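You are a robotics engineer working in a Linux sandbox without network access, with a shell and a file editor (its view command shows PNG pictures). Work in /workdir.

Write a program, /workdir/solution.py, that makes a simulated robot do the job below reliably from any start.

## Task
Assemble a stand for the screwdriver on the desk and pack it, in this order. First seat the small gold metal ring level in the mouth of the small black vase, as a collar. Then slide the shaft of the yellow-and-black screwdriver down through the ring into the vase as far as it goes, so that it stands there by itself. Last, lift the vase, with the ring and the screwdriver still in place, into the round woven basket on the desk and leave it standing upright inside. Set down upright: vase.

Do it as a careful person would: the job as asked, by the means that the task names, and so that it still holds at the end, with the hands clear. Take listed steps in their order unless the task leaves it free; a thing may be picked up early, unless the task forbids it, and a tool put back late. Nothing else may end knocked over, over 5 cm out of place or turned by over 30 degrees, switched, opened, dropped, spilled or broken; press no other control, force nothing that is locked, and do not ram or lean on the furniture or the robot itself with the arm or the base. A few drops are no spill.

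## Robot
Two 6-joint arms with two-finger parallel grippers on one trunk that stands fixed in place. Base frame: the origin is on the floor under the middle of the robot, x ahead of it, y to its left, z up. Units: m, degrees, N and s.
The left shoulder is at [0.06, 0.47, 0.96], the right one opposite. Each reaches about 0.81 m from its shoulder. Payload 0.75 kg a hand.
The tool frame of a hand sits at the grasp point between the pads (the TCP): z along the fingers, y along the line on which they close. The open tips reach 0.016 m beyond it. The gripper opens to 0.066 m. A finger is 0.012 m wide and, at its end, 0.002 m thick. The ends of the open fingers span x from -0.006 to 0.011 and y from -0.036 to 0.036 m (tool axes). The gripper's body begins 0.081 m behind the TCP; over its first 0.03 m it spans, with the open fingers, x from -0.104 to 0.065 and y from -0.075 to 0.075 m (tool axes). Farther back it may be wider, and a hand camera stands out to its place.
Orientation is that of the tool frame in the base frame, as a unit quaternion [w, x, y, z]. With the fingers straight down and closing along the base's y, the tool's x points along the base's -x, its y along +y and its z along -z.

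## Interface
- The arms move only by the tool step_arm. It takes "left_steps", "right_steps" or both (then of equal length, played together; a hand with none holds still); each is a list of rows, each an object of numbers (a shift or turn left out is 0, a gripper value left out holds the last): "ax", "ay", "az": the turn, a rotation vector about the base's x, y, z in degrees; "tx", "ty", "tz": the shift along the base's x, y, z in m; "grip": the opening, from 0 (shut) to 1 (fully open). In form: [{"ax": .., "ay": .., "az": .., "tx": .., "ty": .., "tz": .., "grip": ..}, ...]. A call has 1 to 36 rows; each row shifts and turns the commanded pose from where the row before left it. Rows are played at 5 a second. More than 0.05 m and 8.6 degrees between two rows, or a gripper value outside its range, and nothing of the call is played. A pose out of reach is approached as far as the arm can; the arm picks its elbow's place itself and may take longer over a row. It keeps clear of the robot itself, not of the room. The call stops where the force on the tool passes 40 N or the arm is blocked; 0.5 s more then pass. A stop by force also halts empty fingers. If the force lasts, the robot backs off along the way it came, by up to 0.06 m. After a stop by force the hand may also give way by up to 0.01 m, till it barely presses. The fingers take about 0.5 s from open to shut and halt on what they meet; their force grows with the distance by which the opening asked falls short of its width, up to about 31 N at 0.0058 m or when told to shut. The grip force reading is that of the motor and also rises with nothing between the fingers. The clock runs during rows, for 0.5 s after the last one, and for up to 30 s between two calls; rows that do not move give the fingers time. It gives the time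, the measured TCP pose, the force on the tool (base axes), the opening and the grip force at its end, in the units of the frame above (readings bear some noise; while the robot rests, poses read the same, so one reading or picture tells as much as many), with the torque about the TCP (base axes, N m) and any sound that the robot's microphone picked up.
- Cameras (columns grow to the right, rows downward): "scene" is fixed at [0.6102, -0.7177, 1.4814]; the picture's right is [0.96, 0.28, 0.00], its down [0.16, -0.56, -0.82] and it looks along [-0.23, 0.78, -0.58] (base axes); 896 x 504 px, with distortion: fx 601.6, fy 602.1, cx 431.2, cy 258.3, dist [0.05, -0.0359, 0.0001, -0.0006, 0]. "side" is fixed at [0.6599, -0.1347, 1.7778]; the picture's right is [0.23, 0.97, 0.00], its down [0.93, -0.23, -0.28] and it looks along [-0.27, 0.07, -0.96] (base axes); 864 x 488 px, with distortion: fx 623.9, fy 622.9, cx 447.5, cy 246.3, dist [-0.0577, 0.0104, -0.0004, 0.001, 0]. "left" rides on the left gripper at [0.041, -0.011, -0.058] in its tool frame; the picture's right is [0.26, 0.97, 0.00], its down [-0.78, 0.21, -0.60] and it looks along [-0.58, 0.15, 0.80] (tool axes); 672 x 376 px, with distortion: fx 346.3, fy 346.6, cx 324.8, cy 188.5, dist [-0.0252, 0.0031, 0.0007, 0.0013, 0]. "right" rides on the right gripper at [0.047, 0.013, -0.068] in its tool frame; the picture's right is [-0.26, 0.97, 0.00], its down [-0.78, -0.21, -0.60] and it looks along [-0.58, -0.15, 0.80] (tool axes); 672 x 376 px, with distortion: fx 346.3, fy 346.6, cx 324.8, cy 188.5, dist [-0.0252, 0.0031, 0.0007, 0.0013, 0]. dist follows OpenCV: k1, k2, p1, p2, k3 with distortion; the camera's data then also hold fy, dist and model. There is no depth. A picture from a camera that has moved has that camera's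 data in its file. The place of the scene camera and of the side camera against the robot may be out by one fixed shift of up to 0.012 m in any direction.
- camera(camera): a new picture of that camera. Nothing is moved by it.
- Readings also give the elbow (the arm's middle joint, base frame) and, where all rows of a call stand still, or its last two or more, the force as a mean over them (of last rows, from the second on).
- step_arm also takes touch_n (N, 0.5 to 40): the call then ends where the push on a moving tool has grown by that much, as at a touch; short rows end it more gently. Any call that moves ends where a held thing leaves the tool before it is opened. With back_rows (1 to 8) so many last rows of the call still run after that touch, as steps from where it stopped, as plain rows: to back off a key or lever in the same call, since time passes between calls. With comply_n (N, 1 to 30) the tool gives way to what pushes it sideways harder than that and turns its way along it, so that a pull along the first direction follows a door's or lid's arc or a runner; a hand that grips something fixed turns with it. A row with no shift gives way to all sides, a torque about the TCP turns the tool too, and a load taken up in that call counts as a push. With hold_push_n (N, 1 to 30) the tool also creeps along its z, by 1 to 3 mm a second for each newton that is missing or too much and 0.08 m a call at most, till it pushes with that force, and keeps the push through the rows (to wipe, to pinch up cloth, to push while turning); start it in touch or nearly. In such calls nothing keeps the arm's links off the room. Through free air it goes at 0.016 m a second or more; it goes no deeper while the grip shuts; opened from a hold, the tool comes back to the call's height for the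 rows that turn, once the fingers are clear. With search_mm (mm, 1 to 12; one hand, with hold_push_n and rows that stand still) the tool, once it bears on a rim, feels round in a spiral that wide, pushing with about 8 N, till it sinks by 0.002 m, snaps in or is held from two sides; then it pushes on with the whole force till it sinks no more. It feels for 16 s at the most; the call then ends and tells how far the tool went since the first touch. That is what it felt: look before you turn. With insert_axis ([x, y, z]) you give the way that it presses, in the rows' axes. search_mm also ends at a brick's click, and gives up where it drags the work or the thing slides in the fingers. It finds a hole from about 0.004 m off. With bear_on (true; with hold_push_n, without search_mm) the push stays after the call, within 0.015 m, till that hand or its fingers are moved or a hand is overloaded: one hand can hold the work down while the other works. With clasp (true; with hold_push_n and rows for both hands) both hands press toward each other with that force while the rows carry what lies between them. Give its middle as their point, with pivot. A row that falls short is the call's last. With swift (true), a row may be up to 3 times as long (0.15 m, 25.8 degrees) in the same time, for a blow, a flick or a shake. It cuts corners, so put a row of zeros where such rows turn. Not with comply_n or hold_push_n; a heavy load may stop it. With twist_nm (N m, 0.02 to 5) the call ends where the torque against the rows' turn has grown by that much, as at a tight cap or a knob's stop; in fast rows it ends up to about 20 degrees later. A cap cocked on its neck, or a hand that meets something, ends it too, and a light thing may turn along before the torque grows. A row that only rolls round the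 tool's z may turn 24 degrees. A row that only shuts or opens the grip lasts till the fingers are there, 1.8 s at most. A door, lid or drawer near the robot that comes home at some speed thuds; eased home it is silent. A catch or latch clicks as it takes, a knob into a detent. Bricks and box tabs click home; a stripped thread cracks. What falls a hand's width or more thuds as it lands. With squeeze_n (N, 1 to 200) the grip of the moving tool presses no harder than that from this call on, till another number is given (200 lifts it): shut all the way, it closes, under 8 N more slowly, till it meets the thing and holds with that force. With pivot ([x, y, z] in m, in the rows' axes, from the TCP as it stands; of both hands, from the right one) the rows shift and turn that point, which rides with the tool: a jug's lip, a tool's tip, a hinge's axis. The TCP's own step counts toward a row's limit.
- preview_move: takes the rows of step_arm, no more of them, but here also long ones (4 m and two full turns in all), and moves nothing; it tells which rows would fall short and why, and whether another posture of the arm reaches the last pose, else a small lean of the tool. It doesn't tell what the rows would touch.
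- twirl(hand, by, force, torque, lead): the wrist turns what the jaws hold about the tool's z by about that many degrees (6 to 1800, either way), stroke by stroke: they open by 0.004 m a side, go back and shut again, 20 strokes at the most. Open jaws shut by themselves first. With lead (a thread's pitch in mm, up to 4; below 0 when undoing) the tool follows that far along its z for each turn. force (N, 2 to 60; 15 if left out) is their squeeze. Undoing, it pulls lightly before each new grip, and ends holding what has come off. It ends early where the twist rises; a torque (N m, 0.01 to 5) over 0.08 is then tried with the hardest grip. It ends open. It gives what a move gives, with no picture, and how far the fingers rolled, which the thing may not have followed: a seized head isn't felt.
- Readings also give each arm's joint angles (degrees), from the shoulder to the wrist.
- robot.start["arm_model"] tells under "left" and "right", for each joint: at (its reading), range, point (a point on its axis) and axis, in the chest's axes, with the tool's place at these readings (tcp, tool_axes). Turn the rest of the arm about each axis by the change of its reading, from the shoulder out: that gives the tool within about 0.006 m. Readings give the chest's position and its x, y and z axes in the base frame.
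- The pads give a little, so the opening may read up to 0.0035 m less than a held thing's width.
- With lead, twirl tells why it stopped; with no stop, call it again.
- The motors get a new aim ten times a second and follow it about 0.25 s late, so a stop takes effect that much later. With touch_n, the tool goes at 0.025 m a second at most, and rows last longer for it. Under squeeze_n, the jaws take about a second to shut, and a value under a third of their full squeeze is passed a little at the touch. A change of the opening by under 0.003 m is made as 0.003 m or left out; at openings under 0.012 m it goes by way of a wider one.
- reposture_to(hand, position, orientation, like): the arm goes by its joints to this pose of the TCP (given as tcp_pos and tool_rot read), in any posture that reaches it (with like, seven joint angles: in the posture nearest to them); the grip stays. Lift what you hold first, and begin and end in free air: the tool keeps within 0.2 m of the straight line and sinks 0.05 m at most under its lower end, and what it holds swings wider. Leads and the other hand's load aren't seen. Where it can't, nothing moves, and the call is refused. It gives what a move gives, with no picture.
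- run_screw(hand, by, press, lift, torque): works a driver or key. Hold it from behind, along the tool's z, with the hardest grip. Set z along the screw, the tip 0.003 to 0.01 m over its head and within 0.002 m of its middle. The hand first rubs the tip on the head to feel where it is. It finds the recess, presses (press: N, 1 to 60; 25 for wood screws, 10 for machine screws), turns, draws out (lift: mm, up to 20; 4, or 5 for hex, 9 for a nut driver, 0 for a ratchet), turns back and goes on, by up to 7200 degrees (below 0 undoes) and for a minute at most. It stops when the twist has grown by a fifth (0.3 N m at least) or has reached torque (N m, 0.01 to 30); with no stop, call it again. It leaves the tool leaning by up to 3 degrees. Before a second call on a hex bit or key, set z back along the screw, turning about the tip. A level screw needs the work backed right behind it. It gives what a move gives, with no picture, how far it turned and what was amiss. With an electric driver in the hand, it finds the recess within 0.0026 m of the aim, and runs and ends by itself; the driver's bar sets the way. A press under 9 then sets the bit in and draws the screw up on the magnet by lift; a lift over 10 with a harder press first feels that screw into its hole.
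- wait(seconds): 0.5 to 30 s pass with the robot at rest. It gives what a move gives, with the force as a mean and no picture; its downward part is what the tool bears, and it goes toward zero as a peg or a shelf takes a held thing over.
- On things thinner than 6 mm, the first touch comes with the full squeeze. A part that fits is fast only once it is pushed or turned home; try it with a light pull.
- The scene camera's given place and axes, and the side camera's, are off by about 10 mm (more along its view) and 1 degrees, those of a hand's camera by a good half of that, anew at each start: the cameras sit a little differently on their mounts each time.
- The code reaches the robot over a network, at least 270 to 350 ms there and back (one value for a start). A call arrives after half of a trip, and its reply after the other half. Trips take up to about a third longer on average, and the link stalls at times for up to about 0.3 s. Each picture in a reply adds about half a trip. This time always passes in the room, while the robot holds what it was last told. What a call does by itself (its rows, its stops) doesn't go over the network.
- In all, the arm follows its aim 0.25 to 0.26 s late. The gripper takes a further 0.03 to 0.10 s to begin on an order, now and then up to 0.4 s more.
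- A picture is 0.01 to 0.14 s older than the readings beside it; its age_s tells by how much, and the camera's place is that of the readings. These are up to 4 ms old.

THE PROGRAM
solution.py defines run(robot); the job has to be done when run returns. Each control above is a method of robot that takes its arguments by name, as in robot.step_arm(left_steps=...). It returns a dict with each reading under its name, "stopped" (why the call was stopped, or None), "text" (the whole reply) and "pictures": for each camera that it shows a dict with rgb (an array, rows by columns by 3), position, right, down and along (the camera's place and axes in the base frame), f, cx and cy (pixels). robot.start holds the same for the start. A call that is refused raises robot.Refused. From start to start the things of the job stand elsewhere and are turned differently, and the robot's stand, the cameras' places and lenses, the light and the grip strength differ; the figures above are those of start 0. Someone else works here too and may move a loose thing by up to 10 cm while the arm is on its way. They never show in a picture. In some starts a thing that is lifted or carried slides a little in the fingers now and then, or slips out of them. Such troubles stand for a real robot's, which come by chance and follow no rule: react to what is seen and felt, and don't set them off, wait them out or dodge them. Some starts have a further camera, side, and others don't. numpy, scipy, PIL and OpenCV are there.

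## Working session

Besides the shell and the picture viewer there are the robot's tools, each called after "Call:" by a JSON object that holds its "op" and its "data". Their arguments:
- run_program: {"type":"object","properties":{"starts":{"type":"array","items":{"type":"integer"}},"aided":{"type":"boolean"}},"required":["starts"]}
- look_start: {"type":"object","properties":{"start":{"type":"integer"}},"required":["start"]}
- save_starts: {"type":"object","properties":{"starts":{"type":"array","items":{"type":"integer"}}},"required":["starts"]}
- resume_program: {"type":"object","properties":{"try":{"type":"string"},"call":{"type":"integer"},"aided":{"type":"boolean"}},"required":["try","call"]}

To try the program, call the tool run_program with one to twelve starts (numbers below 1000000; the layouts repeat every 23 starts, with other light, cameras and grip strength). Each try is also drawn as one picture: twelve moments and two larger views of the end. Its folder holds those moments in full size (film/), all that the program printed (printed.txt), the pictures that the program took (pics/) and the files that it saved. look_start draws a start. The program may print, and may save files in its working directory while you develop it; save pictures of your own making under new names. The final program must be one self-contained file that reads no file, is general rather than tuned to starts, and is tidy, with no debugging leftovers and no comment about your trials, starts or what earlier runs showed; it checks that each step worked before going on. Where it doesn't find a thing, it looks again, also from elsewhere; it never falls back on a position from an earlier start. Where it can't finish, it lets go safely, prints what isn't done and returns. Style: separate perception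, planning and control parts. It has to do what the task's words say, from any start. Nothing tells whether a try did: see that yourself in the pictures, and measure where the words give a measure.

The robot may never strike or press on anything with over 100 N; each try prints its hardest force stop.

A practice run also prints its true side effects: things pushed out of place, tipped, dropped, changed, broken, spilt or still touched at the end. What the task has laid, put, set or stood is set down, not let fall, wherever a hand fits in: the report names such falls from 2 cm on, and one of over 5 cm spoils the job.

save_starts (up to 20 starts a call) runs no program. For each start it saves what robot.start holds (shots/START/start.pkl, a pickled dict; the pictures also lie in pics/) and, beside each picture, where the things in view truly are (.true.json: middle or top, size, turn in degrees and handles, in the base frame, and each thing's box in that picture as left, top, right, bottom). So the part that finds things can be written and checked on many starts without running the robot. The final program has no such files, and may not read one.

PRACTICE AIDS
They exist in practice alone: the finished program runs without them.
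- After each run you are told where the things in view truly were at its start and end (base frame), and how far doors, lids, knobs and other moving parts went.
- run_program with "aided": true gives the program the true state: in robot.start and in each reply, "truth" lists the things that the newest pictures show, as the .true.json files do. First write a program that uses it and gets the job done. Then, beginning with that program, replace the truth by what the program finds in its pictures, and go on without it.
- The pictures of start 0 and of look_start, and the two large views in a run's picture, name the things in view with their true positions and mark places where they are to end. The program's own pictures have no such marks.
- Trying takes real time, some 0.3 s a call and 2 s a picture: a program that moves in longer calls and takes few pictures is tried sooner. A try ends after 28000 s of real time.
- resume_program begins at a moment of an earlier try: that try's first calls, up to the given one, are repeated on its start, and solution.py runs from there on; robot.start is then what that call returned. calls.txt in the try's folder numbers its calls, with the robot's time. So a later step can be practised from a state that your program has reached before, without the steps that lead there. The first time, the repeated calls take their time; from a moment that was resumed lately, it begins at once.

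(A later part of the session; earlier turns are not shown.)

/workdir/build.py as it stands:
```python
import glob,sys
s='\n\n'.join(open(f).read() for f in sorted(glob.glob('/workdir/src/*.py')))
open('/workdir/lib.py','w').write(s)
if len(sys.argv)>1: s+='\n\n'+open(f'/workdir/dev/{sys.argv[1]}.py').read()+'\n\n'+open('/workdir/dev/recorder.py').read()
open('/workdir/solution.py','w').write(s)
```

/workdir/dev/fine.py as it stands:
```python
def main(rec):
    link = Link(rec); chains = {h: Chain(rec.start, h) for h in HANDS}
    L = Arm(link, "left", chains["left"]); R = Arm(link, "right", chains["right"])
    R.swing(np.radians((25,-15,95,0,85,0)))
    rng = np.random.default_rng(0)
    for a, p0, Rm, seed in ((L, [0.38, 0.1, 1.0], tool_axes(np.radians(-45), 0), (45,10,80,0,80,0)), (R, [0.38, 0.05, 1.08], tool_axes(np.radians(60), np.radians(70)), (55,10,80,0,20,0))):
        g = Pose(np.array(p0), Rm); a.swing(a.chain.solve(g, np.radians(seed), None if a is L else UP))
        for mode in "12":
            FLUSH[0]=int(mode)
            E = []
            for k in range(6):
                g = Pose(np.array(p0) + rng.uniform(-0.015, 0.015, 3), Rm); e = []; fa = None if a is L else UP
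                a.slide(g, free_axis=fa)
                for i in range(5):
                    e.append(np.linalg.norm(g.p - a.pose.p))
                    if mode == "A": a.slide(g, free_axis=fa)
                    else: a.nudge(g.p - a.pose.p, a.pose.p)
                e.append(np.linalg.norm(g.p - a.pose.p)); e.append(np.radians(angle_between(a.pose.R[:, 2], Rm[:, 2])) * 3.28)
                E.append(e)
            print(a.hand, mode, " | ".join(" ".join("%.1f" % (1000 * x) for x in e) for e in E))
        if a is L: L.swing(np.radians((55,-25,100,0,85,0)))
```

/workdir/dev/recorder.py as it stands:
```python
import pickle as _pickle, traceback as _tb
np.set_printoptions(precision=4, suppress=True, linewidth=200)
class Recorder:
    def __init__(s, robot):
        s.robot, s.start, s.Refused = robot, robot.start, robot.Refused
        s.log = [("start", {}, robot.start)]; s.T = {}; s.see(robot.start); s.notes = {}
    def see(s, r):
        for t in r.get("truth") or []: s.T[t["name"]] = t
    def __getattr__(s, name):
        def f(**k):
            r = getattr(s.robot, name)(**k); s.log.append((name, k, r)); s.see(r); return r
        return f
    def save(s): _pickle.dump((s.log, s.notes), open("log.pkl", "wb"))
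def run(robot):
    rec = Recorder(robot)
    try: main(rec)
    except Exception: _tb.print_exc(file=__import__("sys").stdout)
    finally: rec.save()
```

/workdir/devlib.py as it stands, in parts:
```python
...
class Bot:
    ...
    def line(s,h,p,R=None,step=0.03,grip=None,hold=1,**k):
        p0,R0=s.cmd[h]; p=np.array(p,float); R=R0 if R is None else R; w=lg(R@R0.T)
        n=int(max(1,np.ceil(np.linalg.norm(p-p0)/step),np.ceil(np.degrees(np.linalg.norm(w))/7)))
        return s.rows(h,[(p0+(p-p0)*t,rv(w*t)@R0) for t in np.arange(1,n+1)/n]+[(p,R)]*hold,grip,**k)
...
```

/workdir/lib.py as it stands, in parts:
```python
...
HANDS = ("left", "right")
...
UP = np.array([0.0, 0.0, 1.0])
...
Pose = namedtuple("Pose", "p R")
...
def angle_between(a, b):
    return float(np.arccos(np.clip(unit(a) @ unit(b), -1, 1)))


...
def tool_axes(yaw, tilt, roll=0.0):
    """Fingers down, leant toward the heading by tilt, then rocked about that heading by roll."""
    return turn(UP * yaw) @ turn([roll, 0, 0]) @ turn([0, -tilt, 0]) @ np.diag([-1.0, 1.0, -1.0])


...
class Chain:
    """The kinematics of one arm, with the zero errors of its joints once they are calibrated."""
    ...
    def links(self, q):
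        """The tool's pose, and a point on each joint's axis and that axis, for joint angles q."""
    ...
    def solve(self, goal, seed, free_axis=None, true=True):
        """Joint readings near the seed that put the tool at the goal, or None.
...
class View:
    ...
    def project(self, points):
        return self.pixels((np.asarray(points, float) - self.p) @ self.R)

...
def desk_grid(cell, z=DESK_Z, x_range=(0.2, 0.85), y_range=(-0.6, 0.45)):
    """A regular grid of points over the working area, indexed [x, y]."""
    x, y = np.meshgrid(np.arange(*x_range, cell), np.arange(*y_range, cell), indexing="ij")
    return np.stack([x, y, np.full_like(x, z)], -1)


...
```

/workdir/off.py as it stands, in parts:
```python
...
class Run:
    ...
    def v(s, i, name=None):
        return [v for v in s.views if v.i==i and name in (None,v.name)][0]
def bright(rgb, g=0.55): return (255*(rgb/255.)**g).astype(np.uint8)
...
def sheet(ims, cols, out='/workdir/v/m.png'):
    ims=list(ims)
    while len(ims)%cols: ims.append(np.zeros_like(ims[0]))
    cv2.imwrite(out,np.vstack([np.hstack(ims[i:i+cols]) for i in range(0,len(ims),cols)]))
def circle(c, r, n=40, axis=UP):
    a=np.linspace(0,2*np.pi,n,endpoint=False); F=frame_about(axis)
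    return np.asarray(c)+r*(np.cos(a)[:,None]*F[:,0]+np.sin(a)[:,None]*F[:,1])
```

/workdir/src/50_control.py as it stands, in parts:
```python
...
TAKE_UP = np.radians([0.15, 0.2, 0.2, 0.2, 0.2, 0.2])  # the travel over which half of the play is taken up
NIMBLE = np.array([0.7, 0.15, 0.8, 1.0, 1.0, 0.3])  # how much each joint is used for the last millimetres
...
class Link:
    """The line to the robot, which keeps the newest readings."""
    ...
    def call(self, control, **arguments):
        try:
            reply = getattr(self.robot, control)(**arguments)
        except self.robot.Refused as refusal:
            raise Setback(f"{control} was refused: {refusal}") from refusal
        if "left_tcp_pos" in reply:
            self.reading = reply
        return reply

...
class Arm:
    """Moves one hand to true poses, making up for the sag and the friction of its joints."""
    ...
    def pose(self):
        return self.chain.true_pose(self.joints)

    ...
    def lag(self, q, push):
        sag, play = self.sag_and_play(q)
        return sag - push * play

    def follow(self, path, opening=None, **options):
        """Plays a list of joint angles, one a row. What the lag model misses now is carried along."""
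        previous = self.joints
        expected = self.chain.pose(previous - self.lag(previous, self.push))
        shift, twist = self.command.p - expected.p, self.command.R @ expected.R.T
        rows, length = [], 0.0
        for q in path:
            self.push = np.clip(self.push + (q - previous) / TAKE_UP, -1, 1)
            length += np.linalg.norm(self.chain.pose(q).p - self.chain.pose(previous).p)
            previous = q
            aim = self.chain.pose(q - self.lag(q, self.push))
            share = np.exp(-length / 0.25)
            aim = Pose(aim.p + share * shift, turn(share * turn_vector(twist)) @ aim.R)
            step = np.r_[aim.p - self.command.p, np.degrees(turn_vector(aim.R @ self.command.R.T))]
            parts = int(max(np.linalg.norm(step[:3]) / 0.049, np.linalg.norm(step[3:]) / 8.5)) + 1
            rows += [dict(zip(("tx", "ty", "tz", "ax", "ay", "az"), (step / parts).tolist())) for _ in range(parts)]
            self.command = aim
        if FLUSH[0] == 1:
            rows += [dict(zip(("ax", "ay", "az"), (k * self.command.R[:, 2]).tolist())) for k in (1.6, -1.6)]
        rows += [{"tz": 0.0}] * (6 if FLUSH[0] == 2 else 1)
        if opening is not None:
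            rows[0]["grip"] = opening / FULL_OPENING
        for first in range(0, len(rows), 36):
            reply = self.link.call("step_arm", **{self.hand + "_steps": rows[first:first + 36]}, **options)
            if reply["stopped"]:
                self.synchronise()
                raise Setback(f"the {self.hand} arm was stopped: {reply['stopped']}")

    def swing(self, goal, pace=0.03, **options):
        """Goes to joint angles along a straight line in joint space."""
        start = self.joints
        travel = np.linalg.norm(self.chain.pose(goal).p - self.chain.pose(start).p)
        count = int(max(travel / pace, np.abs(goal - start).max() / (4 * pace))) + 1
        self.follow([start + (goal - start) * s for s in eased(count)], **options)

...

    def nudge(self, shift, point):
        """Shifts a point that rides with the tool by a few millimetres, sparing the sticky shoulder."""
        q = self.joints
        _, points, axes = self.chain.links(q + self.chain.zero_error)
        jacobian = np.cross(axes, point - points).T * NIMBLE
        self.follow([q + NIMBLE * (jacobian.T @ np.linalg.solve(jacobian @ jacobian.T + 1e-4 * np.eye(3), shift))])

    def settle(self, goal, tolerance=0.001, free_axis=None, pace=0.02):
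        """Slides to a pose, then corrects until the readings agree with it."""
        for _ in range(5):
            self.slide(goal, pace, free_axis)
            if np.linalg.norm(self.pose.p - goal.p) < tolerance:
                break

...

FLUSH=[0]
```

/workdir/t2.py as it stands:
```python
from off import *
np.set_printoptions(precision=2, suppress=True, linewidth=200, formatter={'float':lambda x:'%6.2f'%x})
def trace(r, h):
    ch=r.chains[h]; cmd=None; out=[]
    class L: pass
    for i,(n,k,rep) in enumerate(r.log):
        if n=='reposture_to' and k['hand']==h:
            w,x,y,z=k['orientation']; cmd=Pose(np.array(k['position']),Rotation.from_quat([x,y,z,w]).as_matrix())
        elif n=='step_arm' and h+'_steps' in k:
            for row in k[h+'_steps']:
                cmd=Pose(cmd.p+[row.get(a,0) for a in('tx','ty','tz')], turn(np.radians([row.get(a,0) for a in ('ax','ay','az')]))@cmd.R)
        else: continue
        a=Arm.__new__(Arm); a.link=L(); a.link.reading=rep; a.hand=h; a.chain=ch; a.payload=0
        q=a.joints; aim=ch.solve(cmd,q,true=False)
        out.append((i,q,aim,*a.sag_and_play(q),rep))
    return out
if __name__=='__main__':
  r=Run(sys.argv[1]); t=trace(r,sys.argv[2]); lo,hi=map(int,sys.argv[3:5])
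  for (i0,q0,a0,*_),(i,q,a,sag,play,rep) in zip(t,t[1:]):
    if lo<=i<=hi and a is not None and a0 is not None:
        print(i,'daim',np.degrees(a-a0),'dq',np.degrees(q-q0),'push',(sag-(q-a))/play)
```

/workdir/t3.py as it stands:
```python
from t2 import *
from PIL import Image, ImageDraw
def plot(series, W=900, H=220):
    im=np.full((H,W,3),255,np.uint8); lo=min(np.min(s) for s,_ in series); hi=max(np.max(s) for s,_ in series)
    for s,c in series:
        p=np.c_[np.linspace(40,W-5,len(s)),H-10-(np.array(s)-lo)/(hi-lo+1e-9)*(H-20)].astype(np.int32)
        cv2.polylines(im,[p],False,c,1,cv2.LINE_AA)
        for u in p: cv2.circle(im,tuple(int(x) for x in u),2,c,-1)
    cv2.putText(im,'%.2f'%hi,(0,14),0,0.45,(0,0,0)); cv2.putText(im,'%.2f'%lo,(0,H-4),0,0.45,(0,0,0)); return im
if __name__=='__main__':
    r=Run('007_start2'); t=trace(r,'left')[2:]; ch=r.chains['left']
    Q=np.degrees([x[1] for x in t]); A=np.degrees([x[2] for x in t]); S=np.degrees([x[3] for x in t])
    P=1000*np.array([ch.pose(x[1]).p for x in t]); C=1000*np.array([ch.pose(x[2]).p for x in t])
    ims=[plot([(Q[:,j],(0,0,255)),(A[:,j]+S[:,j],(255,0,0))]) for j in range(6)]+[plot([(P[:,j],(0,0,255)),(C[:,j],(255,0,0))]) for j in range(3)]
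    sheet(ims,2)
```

Call:
{"op": "run_program", "data": {"starts": [2]}}

```text
start 2: the program ran to its end; ended at 295 s after 150 calls; force stops 0; side effects: none; picture: runs/009_start2/film.png
truly, at the start (base frame, m): throwing ring middle [0.4, 0.01, 0.805], turned 0.0 degrees; clay vase middle [0.37, 0.13, 0.855], turned 0.0 degrees; cross screwdriver middle [0.53, -0.07, 0.815], turned 0.0 degrees; coiled basket middle [0.408, -0.193, 0.835], turned 95.0 degrees; clay hen middle [0.38, 0.29, 0.848], turned -90.0 degrees; display turntable switch middle [0.486, 0.11, 0.846], turned to -0.0 degrees (shut 0.0, open 36.0); voice fader middle [0.402, -0.32, 0.85], slid to 0.0 (shut 0.0, open 0.064); display turntable plate middle [0.61, 0.18, 0.841], turned to 0.0 degrees (shut 0.0, open 360.0); display turntable middle [0.59, 0.18, 0.817], turned -90.0 degrees; keys fader middle [0.402, -0.376, 0.85], slid to 0.0 (shut 0.0, open 0.064); voice bass knob middle [0.51, -0.32, 0.85], turned to 130.0 degrees (shut 0.0, open 260.0); tape fader middle [0.402, -0.432, 0.85], slid to 0.0 (shut 0.0, open 0.064); voice treble knob middle [0.562, -0.32, 0.85], turned to 130.0 degrees (shut 0.0, open 260.0); keys bass knob middle [0.51, -0.376, 0.85], turned to 130.0 degrees (shut 0.0, open 260.0)
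truly, at the end (base frame, m): throwing ring middle [0.4, 0.01, 0.805], turned 0.0 degrees; clay vase middle [0.37, 0.13, 0.855], turned 0.0 degrees; cross screwdriver middle [0.53, -0.07, 0.815], turned 0.0 degrees; coiled basket middle [0.408, -0.193, 0.835], turned 95.0 degrees; display turntable switch middle [0.486, 0.11, 0.846], turned to -0.0 degrees (shut 0.0, open 36.0); clay hen middle [0.38, 0.29, 0.848], turned -90.0 degrees; display turntable plate middle [0.61, 0.18, 0.841], turned to 0.0 degrees (shut 0.0, open 360.0); display turntable middle [0.59, 0.18, 0.817], turned -90.0 degrees
truly, parts that move: display turntable switch turns from 0 (shut) to 36 (open) degrees: -0 at the start, -0 to -0 on the way, -0 at the end; voice fader slides from 0 (shut) to 64 (open) mm: 0 at the start, 0 to 0 on the way, 0 at the end; display turntable plate turns from 0 (shut) to 360 (open) degrees: 0 at the start, 0 to 0 on the way, 0 at the end; keys fader slides from 0 (shut) to 64 (open) mm: 0 at the start, 0 to 0 on the way, 0 at the end; voice bass knob turns from 0 (shut) to 260 (open) degrees: 130 at the start, 130 to 130 on the way, 130 at the end; tape fader slides from 0 (shut) to 64 (open) mm: 0 at the start, 0 to 0 on the way, 0 at the end; voice treble knob turns from 0 (shut) to 260 (open) degrees: 130 at the start, 130 to 130 on the way, 130 at the end; keys bass knob turns from 0 (shut) to 260 (open) degrees: 130 at the start, 130 to 130 on the way, 130 at the end
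left 1 1.4 1.4 2.0 1.6 0.9 0.4 0.4 | 2.1 0.6 1.4 0.7 1.2 0.3 0.8 | 3.8 0.7 0.9 1.1 1.0 0.9 0.7 | 2.2 1.1 2.4 2.7 3.0 1.9 0.3 | 2.0 1.2 0.7 2.9 2.3 1.2 0.4 | 3.4 1.6 1.2 1.4 0.4 2.1 0.6
left 2 1.4 2.5 0.7 1.1 0.5 0.7 0.4 | 2.1 1.7 1.6 1.6 3.7 4.6 0.9 | 5.0 2.7 1.3 0.6 0.7 0.6 0.6 | 3.2 1.8 2.7 2.3 0.8 1.1 0.6 | 4.3 1.1 2.3 1.5 2.2 0.9 0.5 | 1.8 1.8 1.4 2.0 0.9 2.0 0.5
right 1 0.6 0.4 0.5 1.0 1.0 0.9 1.0 | 3.8 3.1 2.7 1.5 4.5 5.3 1.4 | 4.0 2.7 3.4 2.0 1.8 3.7 1.7 | 1.6 1.4 3.1 1.1 4.8 1.4 2.6 | 2.5 2.7 3.0 6.5 4.2 2.9 0.1 | 1.3 1.6 0.9 1.2 1.3 0.9 0.3
right 2 3.2 2.1 4.2 2.2 2.5 4.1 1.5 | 2.4 2.1 1.0 2.1 0.9 1.9 2.6 | 2.1 2.0 5.1 2.1 2.6 1.7 1.8 | 3.6 1.6 3.6 2.4 2.1 1.8 1.4 | 1.3 1.4 0.7 0.8 2.7 1.7 0.3 | 1.9 3.2 5.7 2.0 4.6 2.6 0.8
```

```bash
cd /workdir && cat > t4.py <<'EOF'
from t3 import *
ims=[]
for name,h in (('007_start2','left'),('008_start2','left'),('009_start2','left')):
    r=Run(name); t=[x for x in trace(r,h)[2:] if x[2] is not None][:74]
    Q=np.degrees([x[1] for x in t]); A=np.degrees([x[2] for x in t]); S=np.degrees([x[3] for x in t])
    for j in (2,4):
        im=np.full((450,600,3),255,np.uint8); lag=Q[:,j]-A[:,j]-S[:,j]; dq=np.r_[0,np.diff(Q[:,j])]
        for a,l,d in zip(A[:,j],lag,dq):
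            c=(0,0,255) if d>0.08 else (255,0,0) if d<-0.08 else (150,150,150)
            cv2.circle(im,(int(20+560*(a-A[:,j].min())/np.ptp(A[:,j])),int(225-200*l)),3,c,-1)
        cv2.line(im,(0,225),(600,225),(0,0,0)); cv2.putText(im,f'{name} j{j} range {np.ptp(A[:,j]):.1f}',(5,15),0,.5,(0,0,0)); ims.append(im)
        print(name,j,'up',lag[dq>.08].mean().round(2),lag[dq>.08].std().round(2),'down',lag[dq<-.08].mean().round(2),lag[dq<-.08].std().round(2))
sheet([ims[i] for i in (0,2,4,1,3,5)],3)
r=Run('009_start2')
for i in (30,31,32,33,34,35): print(r.log[i][2]['left_joint angles'], r.log[i][2]['left_tcp_pos'], r.log[i][2]['left_tool_rot'],r.log[i][2]['left_elbow'])
print(r.log[33][2]['text'][:600])
EOF
python3 t4.py
```

```text
007_start2 2 up -0.41 0.16 down 0.36 0.16
007_start2 4 up -0.17 0.09 down 0.26 0.09
008_start2 2 up -0.33 0.33 down 0.32 0.37
008_start2 4 up -0.08 0.26 down 0.16 0.25
009_start2 2 up -0.27 0.29 down 0.26 0.33
009_start2 4 up -0.06 0.19 down 0.12 0.23
[49.3, 31.6, 0.0, 54.2, -0.3, 94.2, 4.8] [0.3917, 0.0866, 1.0071] [0.002, 0.377, 0.926, 0.002] [0.1959, 0.3129, 1.1839]
[49.3, 31.6, 0.0, 54.2, -0.2, 94.2, 4.6] [0.3913, 0.0864, 1.0068] [0.001, 0.38, 0.925, 0.002] [0.1959, 0.3129, 1.1839]
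[49.4, 31.6, 0.0, 54.7, -0.1, 94.1, 4.9] [0.3898, 0.086, 1.0041] [-0.002, 0.379, 0.926, 0.002] [0.1949, 0.312, 1.1841]
[49.4, 31.6, 0.0, 53.7, -0.1, 94.7, 4.9] [0.3905, 0.0852, 1.009] [0.001, 0.379, 0.925, 0.0] [0.1949, 0.312, 1.1841]
[49.4, 31.6, 0.0, 54.3, -0.3, 94.3, 4.6] [0.3904, 0.0862, 1.0057] [0.0, 0.38, 0.925, 0.004] [0.1949, 0.312, 1.1841]
[48.9, 23.3, 0.0, 68.2, 0.0, 88.2, 4.0] [0.3716, 0.1124, 1.004] [0.002, 0.382, 0.924, -0.002] [0.174, 0.339, 1.2119]
time_s: 55.1
left_tcp_pos: [0.3905, 0.0852, 1.009]
left_tool_rot: [0.001, 0.379, 0.925, 0.0]
left_ft_force: [-7.7, 7.7, -3.8]
left_torque: [0.24, 0.17, -0.01]
left_gripper_width: 0.0659
left_grasp_force: 0.0
left_joint angles: [49.4, 31.6, 0.0, 53.7, -0.1, 94.7, 4.9]
left_elbow: [0.1949, 0.312, 1.1841]
right_tcp_pos: [0.3542, -0.3338, 1.1266]
right_tool_rot: [0.131, -0.215, 0.967, 0.029]
right_ft_force: [2.1, 1.3, 0.8]
right_torque: [-0.02, 0.1, -0.01]
right_gripper_width: 0.0659
right_grasp_force: 0.2
right_joint angles: [24.8, -15.7, 0.0, 95.2, 0.1, 85.1, -0.3]
right_elbow: [0.0391, -0.48, 1
```

View /workdir/v/m.png

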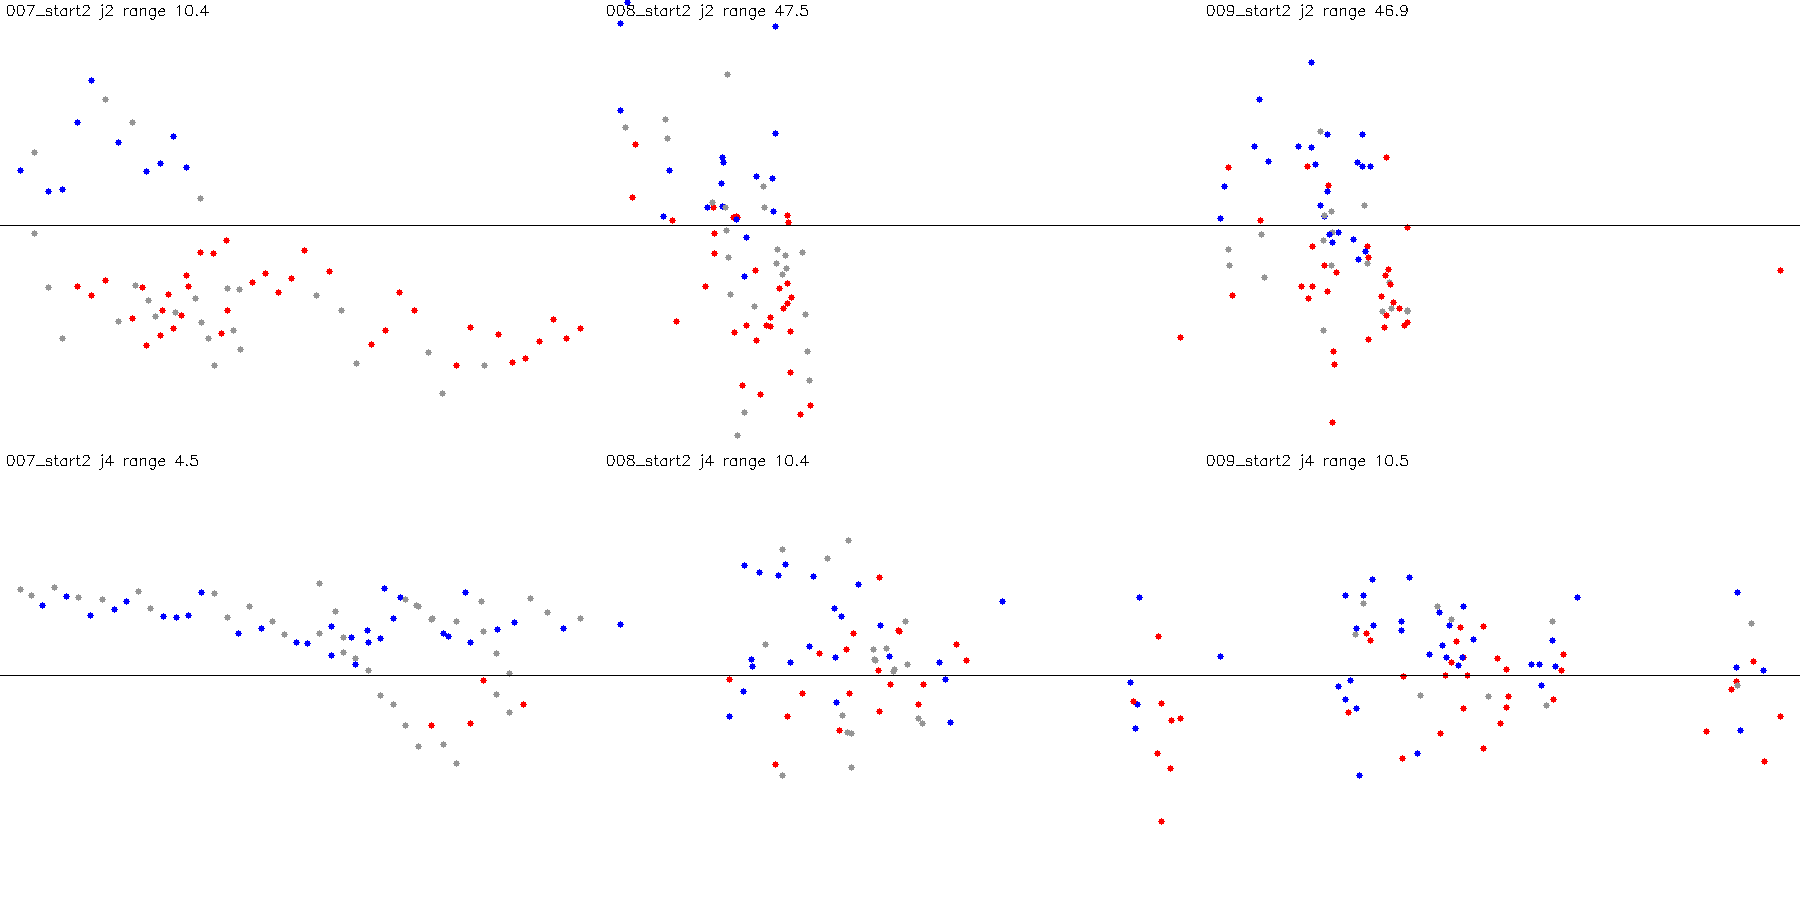

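```bash
cd /workdir && python3 - <<'EOF'
s=open('src/50_control.py').read()
s=s.replace('''        if FLUSH[0] == 1:
            rows += [dict(zip(("ax", "ay", "az"), (k * self.command.R[:, 2]).tolist())) for k in (1.6, -1.6)]
        rows += [{"tz": 0.0}] * (6 if FLUSH[0] == 2 else 1)
''','''        rows.append({"tz": 0.0})
''').replace('\nFLUSH=[0]\n','')
a=s.index('    def nudge'); b=s.index('    def settle')
s=s[:a]+'''    def nudge(self, shift):
        """Shifts the command by a few millimetres as it is; small turns would only add noise."""
        self.command = Pose(self.command.p + shift, self.command.R)
        rows = [dict(zip(("tx", "ty", "tz"), shift.tolist())), {"tz": 0.0}]
        self.link.call("step_arm", **{self.hand + "_steps": rows})

'''+s[b:]
open('src/50_control.py','w').write(s)
s=open('dev/fine.py').read()
s=s.replace('for mode in "12":\n            FLUSH[0]=int(mode)','for mode in (1.0,0.6):')
s=s.replace('a.nudge(g.p - a.pose.p, a.pose.p)','a.nudge(mode*(g.p - a.pose.p))').replace('range(5)','range(6)')
open('dev/fine.py','w').write(s)
EOF
python3 build.py fine
```

```text
(no output)
```

Call:
{"op": "run_program", "data": {"starts": [2]}}

```text
start 2: the program ran to its end; ended at 220 s after 174 calls; force stops 0; side effects: none; picture: runs/010_start2/film.png
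truly, at the start (base frame, m): throwing ring middle [0.4, 0.01, 0.805], turned 0.0 degrees; clay vase middle [0.37, 0.13, 0.855], turned 0.0 degrees; cross screwdriver middle [0.53, -0.07, 0.815], turned 0.0 degrees; coiled basket middle [0.408, -0.193, 0.835], turned 95.0 degrees; clay hen middle [0.38, 0.29, 0.848], turned -90.0 degrees; display turntable switch middle [0.486, 0.11, 0.846], turned to -0.0 degrees (shut 0.0, open 36.0); voice fader middle [0.402, -0.32, 0.85], slid to 0.0 (shut 0.0, open 0.064); display turntable plate middle [0.61, 0.18, 0.841], turned to 0.0 degrees (shut 0.0, open 360.0); display turntable middle [0.59, 0.18, 0.817], turned -90.0 degrees; keys fader middle [0.402, -0.376, 0.85], slid to 0.0 (shut 0.0, open 0.064); voice bass knob middle [0.51, -0.32, 0.85], turned to 130.0 degrees (shut 0.0, open 260.0); tape fader middle [0.402, -0.432, 0.85], slid to 0.0 (shut 0.0, open 0.064); voice treble knob middle [0.562, -0.32, 0.85], turned to 130.0 degrees (shut 0.0, open 260.0); keys bass knob middle [0.51, -0.376, 0.85], turned to 130.0 degrees (shut 0.0, open 260.0)
truly, at the end (base frame, m): throwing ring middle [0.4, 0.01, 0.805], turned 0.0 degrees; clay vase middle [0.37, 0.13, 0.855], turned 0.0 degrees; cross screwdriver middle [0.53, -0.07, 0.815], turned 0.0 degrees; coiled basket middle [0.408, -0.193, 0.835], turned 95.0 degrees; display turntable switch middle [0.486, 0.11, 0.846], turned to -0.0 degrees (shut 0.0, open 36.0); clay hen middle [0.38, 0.29, 0.848], turned -90.0 degrees; display turntable plate middle [0.61, 0.18, 0.841], turned to 0.0 degrees (shut 0.0, open 360.0); display turntable middle [0.59, 0.18, 0.817], turned -90.0 degrees
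truly, parts that move: display turntable switch turns from 0 (shut) to 36 (open) degrees: -0 at the start, -0 to -0 on the way, -0 at the end; voice fader slides from 0 (shut) to 64 (open) mm: 0 at the start, 0 to 0 on the way, 0 at the end; display turntable plate turns from 0 (shut) to 360 (open) degrees: 0 at the start, 0 to 0 on the way, 0 at the end; keys fader slides from 0 (shut) to 64 (open) mm: 0 at the start, 0 to 0 on the way, 0 at the end; voice bass knob turns from 0 (shut) to 260 (open) degrees: 130 at the start, 130 to 130 on the way, 130 at the end; tape fader slides from 0 (shut) to 64 (open) mm: 0 at the start, 0 to 0 on the way, 0 at the end; voice treble knob turns from 0 (shut) to 260 (open) degrees: 130 at the start, 130 to 130 on the way, 130 at the end; keys bass knob turns from 0 (shut) to 260 (open) degrees: 130 at the start, 130 to 130 on the way, 130 at the end
left 1.0 1.4 2.1 2.2 3.9 4.2 1.2 1.9 0.4 | 4.9 2.3 2.3 2.6 4.8 4.7 5.0 0.7 | 7.9 1.7 1.6 1.6 1.3 1.5 1.5 1.0 | 5.1 3.3 1.8 0.1 0.6 0.6 0.7 0.2 | 3.3 2.7 2.8 2.9 1.2 2.0 2.2 0.2 | 5.9 3.1 2.1 0.8 0.7 0.4 0.5 1.3
left 0.6 4.9 4.5 3.8 3.3 2.0 1.1 0.8 1.4 | 6.2 5.6 4.0 3.9 2.8 1.0 0.9 1.1 | 7.8 5.9 5.2 4.6 4.4 0.7 1.5 1.5 | 9.5 4.3 2.5 1.8 1.1 1.1 1.2 1.3 | 1.2 1.7 4.2 3.4 1.1 1.2 1.2 0.6 | 3.5 3.5 2.4 2.2 1.1 0.9 0.4 0.6
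right 1.0 2.3 1.7 2.0 1.5 1.8 1.2 2.5 0.8 | 3.0 2.6 3.7 4.6 6.8 9.0 2.3 2.3 | 2.6 2.4 2.5 3.4 4.8 3.0 1.0 2.2 | 3.2 3.4 0.5 0.5 0.5 0.5 0.7 2.4 | 8.6 6.5 3.7 3.0 2.7 2.9 2.6 3.1 | 12.5 7.1 1.0 0.8 1.1 2.6 3.1 1.4
right 0.6 8.2 6.5 5.8 5.7 6.5 5.6 4.6 2.8 | 19.0 19.3 19.2 8.4 3.7 2.1 3.2 4.0 | 17.5 16.0 17.0 10.7 4.2 1.6 1.5 3.3 | 3.9 2.7 1.6 1.5 1.6 0.8 0.6 2.8 | 15.3 15.1 15.0 10.3 4.3 1.7 2.3 3.1 | 21.8 18.4 18.5 9.6 4.1 3.8 2.1 3.2
```

```bash
cd /workdir
cat > dev/fine.py <<'EOF'
def jmove(a, q):
    a.push = np.clip(a.push + (q - a.joints) / TAKE_UP, -1, 1)
    a.aim = q - a.lag(q, a.push) + a.bias
    a.command = a.chain.pose(a.aim)
    x, y, z, w = Rotation.from_matrix(a.command.R).as_quat()
    r = a.link.call("reposture_to", hand=a.hand, position=a.command.p.tolist(), orientation=[float(w), float(x), float(y), float(z)], like=np.degrees(np.insert(a.aim, 2, 0.0)).tolist())
def main(rec):
    link = Link(rec); chains = {h: Chain(rec.start, h) for h in HANDS}
    L = Arm(link, "left", chains["left"]); R = Arm(link, "right", chains["right"])
    R.swing(np.radians((25,-15,95,0,85,0)))
    rng = np.random.default_rng(0)
    for a, p0, Rm, seed in ((L, [0.38, 0.1, 1.0], tool_axes(np.radians(-45), 0), (45,10,80,0,80,0)), (R, [0.38, 0.05, 1.08], tool_axes(np.radians(60), np.radians(70)), (55,10,80,0,20,0))):
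        g = Pose(np.array(p0), Rm); fa = None if a is L else UP; a.swing(a.chain.solve(g, np.radians(seed), fa))
        E = []
        for k in range(7):
            g = Pose(np.array(p0) + rng.uniform(-0.015, 0.015, 3), Rm); e = []
            a.bias = np.zeros(6); jmove(a, a.chain.solve(g, a.joints, fa))
            for i in range(5):
                e.append(np.linalg.norm(g.p - a.pose.p)); q = a.joints
                a.bias = a.aim - (q - a.lag(q, a.push))
                _, points, axes = a.chain.links(q)
                J = np.cross(axes, a.pose.p - points).T * NIMBLE
                jmove(a, q + NIMBLE * (J.T @ np.linalg.solve(J @ J.T + 1e-4 * np.eye(3), g.p - a.pose.p)))
            e.append(np.linalg.norm(g.p - a.pose.p)); e.append(np.radians(angle_between(a.pose.R[:, 2], Rm[:, 2])) * 3.28)
            E.append(e)
        print(a.hand, " | ".join(" ".join("%.1f" % (1000 * x) for x in e) for e in E))
        if a is L: L.swing(np.radians((55,-25,100,0,85,0)))
EOF
python3 build.py fine
```

```text
(no output)
```

Call:
{"op": "run_program", "data": {"starts": [2]}}

```text
start 2: the program ran to its end; ended at 102 s after 90 calls; force stops 0; side effects: none; picture: runs/011_start2/film.png
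truly, at the start (base frame, m): throwing ring middle [0.4, 0.01, 0.805], turned 0.0 degrees; clay vase middle [0.37, 0.13, 0.855], turned 0.0 degrees; cross screwdriver middle [0.53, -0.07, 0.815], turned 0.0 degrees; coiled basket middle [0.408, -0.193, 0.835], turned 95.0 degrees; clay hen middle [0.38, 0.29, 0.848], turned -90.0 degrees; display turntable switch middle [0.486, 0.11, 0.846], turned to -0.0 degrees (shut 0.0, open 36.0); voice fader middle [0.402, -0.32, 0.85], slid to 0.0 (shut 0.0, open 0.064); display turntable plate middle [0.61, 0.18, 0.841], turned to 0.0 degrees (shut 0.0, open 360.0); display turntable middle [0.59, 0.18, 0.817], turned -90.0 degrees; keys fader middle [0.402, -0.376, 0.85], slid to 0.0 (shut 0.0, open 0.064); voice bass knob middle [0.51, -0.32, 0.85], turned to 130.0 degrees (shut 0.0, open 260.0); tape fader middle [0.402, -0.432, 0.85], slid to 0.0 (shut 0.0, open 0.064); voice treble knob middle [0.562, -0.32, 0.85], turned to 130.0 degrees (shut 0.0, open 260.0); keys bass knob middle [0.51, -0.376, 0.85], turned to 130.0 degrees (shut 0.0, open 260.0)
truly, at the end (base frame, m): throwing ring middle [0.4, 0.01, 0.805], turned 0.0 degrees; clay vase middle [0.37, 0.13, 0.855], turned 0.0 degrees; cross screwdriver middle [0.53, -0.07, 0.815], turned 0.0 degrees; coiled basket middle [0.408, -0.193, 0.835], turned 95.0 degrees; display turntable switch middle [0.486, 0.11, 0.846], turned to -0.0 degrees (shut 0.0, open 36.0); clay hen middle [0.38, 0.29, 0.848], turned -90.0 degrees; display turntable plate middle [0.61, 0.18, 0.841], turned to 0.0 degrees (shut 0.0, open 360.0); display turntable middle [0.59, 0.18, 0.817], turned -90.0 degrees; voice fader middle [0.402, -0.32, 0.85], slid to 0.0 (shut 0.0, open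 0.064)
truly, parts that move: display turntable switch turns from 0 (shut) to 36 (open) degrees: -0 at the start, -0 to -0 on the way, -0 at the end; voice fader slides from 0 (shut) to 64 (open) mm: 0 at the start, 0 to 0 on the way, 0 at the end; display turntable plate turns from 0 (shut) to 360 (open) degrees: 0 at the start, 0 to 0 on the way, 0 at the end; keys fader slides from 0 (shut) to 64 (open) mm: 0 at the start, 0 to 0 on the way, 0 at the end; voice bass knob turns from 0 (shut) to 260 (open) degrees: 130 at the start, 130 to 130 on the way, 130 at the end; tape fader slides from 0 (shut) to 64 (open) mm: 0 at the start, 0 to 0 on the way, 0 at the end; voice treble knob turns from 0 (shut) to 260 (open) degrees: 130 at the start, 130 to 130 on the way, 130 at the end; keys bass knob turns from 0 (shut) to 260 (open) degrees: 130 at the start, 130 to 130 on the way, 130 at the end
left 1.2 2.2 1.3 1.0 1.9 1.1 0.1 | 1.5 1.7 1.7 1.2 0.7 1.8 0.6 | 0.9 0.9 1.8 1.4 0.8 1.0 0.4 | 0.7 0.6 1.1 1.2 0.5 0.7 0.0 | 0.6 0.5 0.9 1.0 0.5 0.5 0.1 | 1.2 1.1 0.9 1.1 1.4 2.1 0.3 | 0.6 1.0 0.6 0.5 1.3 1.3 0.2
right 0.6 1.9 2.0 0.8 0.6 0.4 0.4 | 1.0 2.9 2.8 1.8 4.0 1.9 1.7 | 0.6 1.1 1.3 1.0 1.6 1.9 2.2 | 2.2 1.0 1.7 1.8 5.2 2.6 2.0 | 3.0 2.4 2.8 4.1 5.4 7.6 2.0 | 4.0 5.5 2.1 2.9 4.5 1.6 0.3 | 2.8 2.4 2.7 2.8 5.8 3.9 1.1
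```

```bash
cd /workdir && python3 t2.py 011_start2 left 6 26 | cut -c1-170;  python3 t2.py 011_start2 right 66 80 | cut -c1-170
```

```text
6 daim [  0.21   0.00   0.03   0.15  -0.05  -0.00] dq [  0.15   0.03  -0.04   0.22  -0.55  -0.00] push [  0.99   0.84  -0.06   0.95  -0.07   0.20]
7 daim [ -0.16  -0.15   0.09  -0.12   0.85   0.00] dq [  0.01   0.02   0.02   0.01   0.76   0.00] push [ -0.11   0.71   0.11   0.19   0.46   0.20]
8 daim [ -0.19   0.02  -0.13  -0.13  -0.29  -0.00] dq [ -0.04   0.01  -0.04  -0.02   0.06  -0.00] push [ -1.03   0.72  -0.12  -0.55  -1.70   0.20]
9 daim [ -0.11   0.04  -0.04  -0.08  -0.35  -0.00] dq [ -0.25   0.04  -0.12   0.02  -0.44  -0.10] push [ -0.19   0.73   0.11  -1.19  -1.09   0.79]
10 daim [  0.26  -0.07   0.14   0.19   0.53   0.00] dq [  0.16  -0.02   0.02  -0.11   0.03   0.20] push [  0.41   0.69   0.42   0.69   2.02  -0.38]
11 daim [  0.52  -7.98   5.04   0.08   1.04   0.62] dq [  0.53  -5.90   4.47   0.11   1.28   0.60] push [  0.40  -1.11   1.93   0.50   0.58  -0.25]
12 daim [ -0.15   0.00   0.14  -0.11   0.18  -0.00] dq [  0.03  -0.24   0.55  -0.03   0.11   0.00] push [ -0.69  -0.91   0.83  -0.01   1.01  -0.25]
13 daim [ -0.17   0.08  -0.15  -0.13  -0.64  -0.00] dq [ -0.26  -0.10   0.18   0.02  -0.27   0.00] push [ -0.11  -0.76  -0.04  -0.90  -1.33  -0.25]
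14 daim [  0.22   0.05  -0.20   0.16  -0.32  -0.00] dq [  0.01  -0.01  -0.05   0.00  -0.20  -0.00] push [  1.20  -0.71  -0.45   0.10  -2.03  -0.25]
15 daim [  0.15   0.03  -0.00   0.15  -0.10  -0.00] dq [  0.18  -0.02  -0.04  -0.01  -0.22  -0.00] push [  1.04  -0.67  -0.36   1.13  -1.28  -0.25]
16 daim [ -0.06   0.01   0.22  -0.04   0.13   0.00] dq [  0.03   0.02  -0.02   0.21  -0.13  -0.00] push [  0.48  -0.67   0.30  -0.49   0.33  -0.25]
17 daim [ -1.71   5.31  -3.65  -0.18   0.50  -1.74] dq [ -1.35   3.35  -3.26  -0.32   0.47  -1.40] push [ -1.78   1.00  -0.72   0.41   0.56  -2.26]
18 daim [ -0.06   0.00   0.29  -0.09  -0.11   0.00] dq [ -0.11   0.10  -0.13   0.04  -0.03  -0.10] push [ -1.45   0.92   0.39  -0.37   0.03  -1.66]
19 daim [  0.03  -0.01   0.22   0.02   0.19  -0.00] dq [ -0.06   0.23   0.00  -0.02   0.28  -0.10] push [ -0.93   0.72   0.97  -0.10  -0.57  -1.07]
20 daim [  0.13  -0.17  -0.60   0.10   0.25  -0.00] dq [ -0.05  -0.02  -0.12   0.02   0.10  -0.00] push [  0.20   0.60  -0.32   0.37   0.35  -1.08]
21 daim [  0.20  -0.09  -0.13   0.14   0.13  -0.00] dq [  0.14   0.02  -0.15  -0.02  -0.07  -0.10] push [  0.56   0.50  -0.27   1.43   1.59  -0.49]
22 daim [ -0.00  -0.08  -0.02  -0.00   0.24   0.00] dq [  0.02   0.02   0.00   0.21   0.19  -0.00] push [  0.42   0.42  -0.33   0.10   1.89  -0.49]
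23 daim [ -1.35   1.54   2.16  -0.17  -3.36  -1.06] dq [ -1.10   0.84   1.54  -0.10  -2.72  -1.10] push [ -1.18   1.00   1.32  -0.36  -2.05  -0.26]
24 daim [ -0.02   0.01   0.10  -0.03  -0.14  -0.00] dq [ -0.07   0.05   0.13   0.01  -0.20  -0.10] push [ -0.85   0.97   1.24  -0.61  -1.67   0.33]
25 daim [  0.06  -0.07  -0.22   0.05   0.20   0.00] dq [ -0.01   0.02   0.06  -0.01  -0.06   0.00] push [ -0.37   0.89   0.53  -0.29  -0.00   0.33]
26 daim [  0.09  -0.12  -0.46   0.06   0.37  -0.00] dq [  0.00   0.02  -0.08   0.00   0.38  -0.00] push [  0.15   0.78  -0.47   0.10  -0.04   0.33]
66 daim [  0.00   0.76   0.28  -0.00  -0.24   0.00] dq [  0.01  -0.03  -0.03  -0.60   0.09   0.90] push [  0.82  -0.34   0.68   8.25   0.61  -8.73]
67 daim [  0.34  -1.96   5.52  -1.64  -4.50   1.73] dq [  0.47  -1.11   5.16  -1.10  -4.42   1.10] push [ -0.00  -1.12   1.59   4.92   0.10  -5.03]
68 daim [ -0.32  -0.13   0.22   0.30   0.35  -0.30] dq [ -0.12  -0.28   0.42   1.90  -0.09  -2.00] push [ -1.23  -1.00   1.06  -5.09   2.83   4.94]
69 daim [ -0.09   0.85  -0.13  -0.06  -0.14   0.06] dq [ -0.15  -0.05   0.01  -0.30   0.01   0.50] push [ -0.81  -0.21   0.69  -3.58   1.90   2.34]
70 daim [  0.23   1.14  -0.14   0.27  -0.17  -0.27] dq [  0.03   0.03  -0.01   1.10  -0.21  -1.20] push [  0.43   0.76   0.35  -8.76   2.14   7.81]
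71 daim [  0.16   0.71   0.06  -0.04  -0.04   0.04] dq [ -0.01   0.52   0.01   0.60   0.31  -1.00] push [  1.49   0.93   0.46 -12.75  -0.06  13.94]
72 daim [  0.08  -2.43  -0.50   0.15   0.08  -0.15] dq [  0.11  -0.23  -0.01   0.10  -0.00   0.50] push [  1.29  -1.00  -0.80 -12.43   0.50  10.12]
73 daim [  0.01   2.02  -1.95   1.91   1.51  -2.13] dq [  0.08  -0.02  -1.50   0.00   0.60  -0.70] push [  0.84   0.80  -1.93  -0.50   6.22   1.68]
74 daim [  0.00   0.79   0.15  -0.03  -0.23   0.03] dq [  0.02   0.55  -0.21  -2.00   0.30   2.30] push [  0.72   1.01  -1.01  11.80   2.93 -11.65]
75 daim [ -0.01  -1.70  -0.05   0.00   0.27  -0.00] dq [  0.00  -0.00  -0.04  -2.00   0.22   2.00] push [  0.62  -0.47  -1.02  24.31   3.19 -23.42]
76 daim [  0.02  -1.09  -0.13   0.04   0.15  -0.04] dq [  0.05  -0.55  -0.24   3.50   0.38  -3.70] push [  0.49  -0.95  -0.73   2.66   1.74  -1.87]
77 daim [ -0.17   1.87   0.51   0.01  -0.24  -0.02] dq [  0.03  -0.03  -0.02   2.00  -0.20  -2.10] push [ -0.77   0.71   0.62  -9.78   1.48  10.37]
78 daim [ -0.29   1.00   0.71   0.06  -0.16  -0.07] dq [ -0.27   0.72   0.71  -0.50  -0.30   0.90] push [ -0.89   0.96   0.61  -6.27   2.31   4.67]
79 daim [  1.40  -1.98  -5.04   0.91   4.00  -1.02] dq [  1.05   0.08  -4.23   0.10   3.69  -0.50] push [  1.29  -0.81  -1.44  -1.21   4.25   1.59]
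80 daim [  0.04  -0.94  -0.20   0.01   0.54   0.00] dq [  0.23  -0.76  -0.56  -3.60   1.11   3.80] push [  0.15  -0.98  -0.52  21.38   0.70 -20.76]
```

```bash
cd /workdir
cat > t1.py <<'EOF'
from off import *
def ortho(v,c,half,z,cell=0.0002,hx=None):
    hx=hx or half
    g=desk_grid(cell,z,(c[1]*0+c[0]-hx,c[0]+hx-1e-9),(c[1]-half,c[1]+half-1e-9))
    im=bright(cv2.remap(v.rgb,v.project(g).astype(np.float32),None,cv2.INTER_CUBIC),0.5)[...,::-1].transpose(1,0,2)[::-1].copy()
    for x in np.arange(0,im.shape[1],0.01/cell):
        for y in np.arange(0,im.shape[0],0.01/cell): cv2.circle(im,(int(x),int(y)),1,(0,0,255),-1)
    cv2.putText(im,f'{v.i} {v.name}',(3,14),0,0.5,(0,255,255),1); return im
if __name__=='__main__':
    r=Run('006_start2'); r9=Run('006_start9')
    A=np.hstack([ortho(v,[0.4,0.01],0.03,0.805) for v in (r.v(48),r.v(53),r.v(76),r9.v(48),r9.v(53),r9.v(76))])
    B=np.hstack([ortho(v,[0.53,-0.07],0.03,0.815,0.00025,0.1125) for v in (r.v(39),r9.v(39))])
    C=np.hstack([ortho(v,[0.53,-0.07],0.03,0.815,0.00025,0.1125) for v in (r.v(0,'right'),r.v(76))])
    D=np.hstack([ortho(v,[0.53,-0.07],0.03,0.815,0.00025,0.1125) for v in (r.v(46),r.v(48))])
    cv2.imwrite('v/m.png',np.vstack([A,B[:,:1800],C[:,:1800],D[:,:1800]]))
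EOF
python3 t1.py
```

```text
(no output)
```

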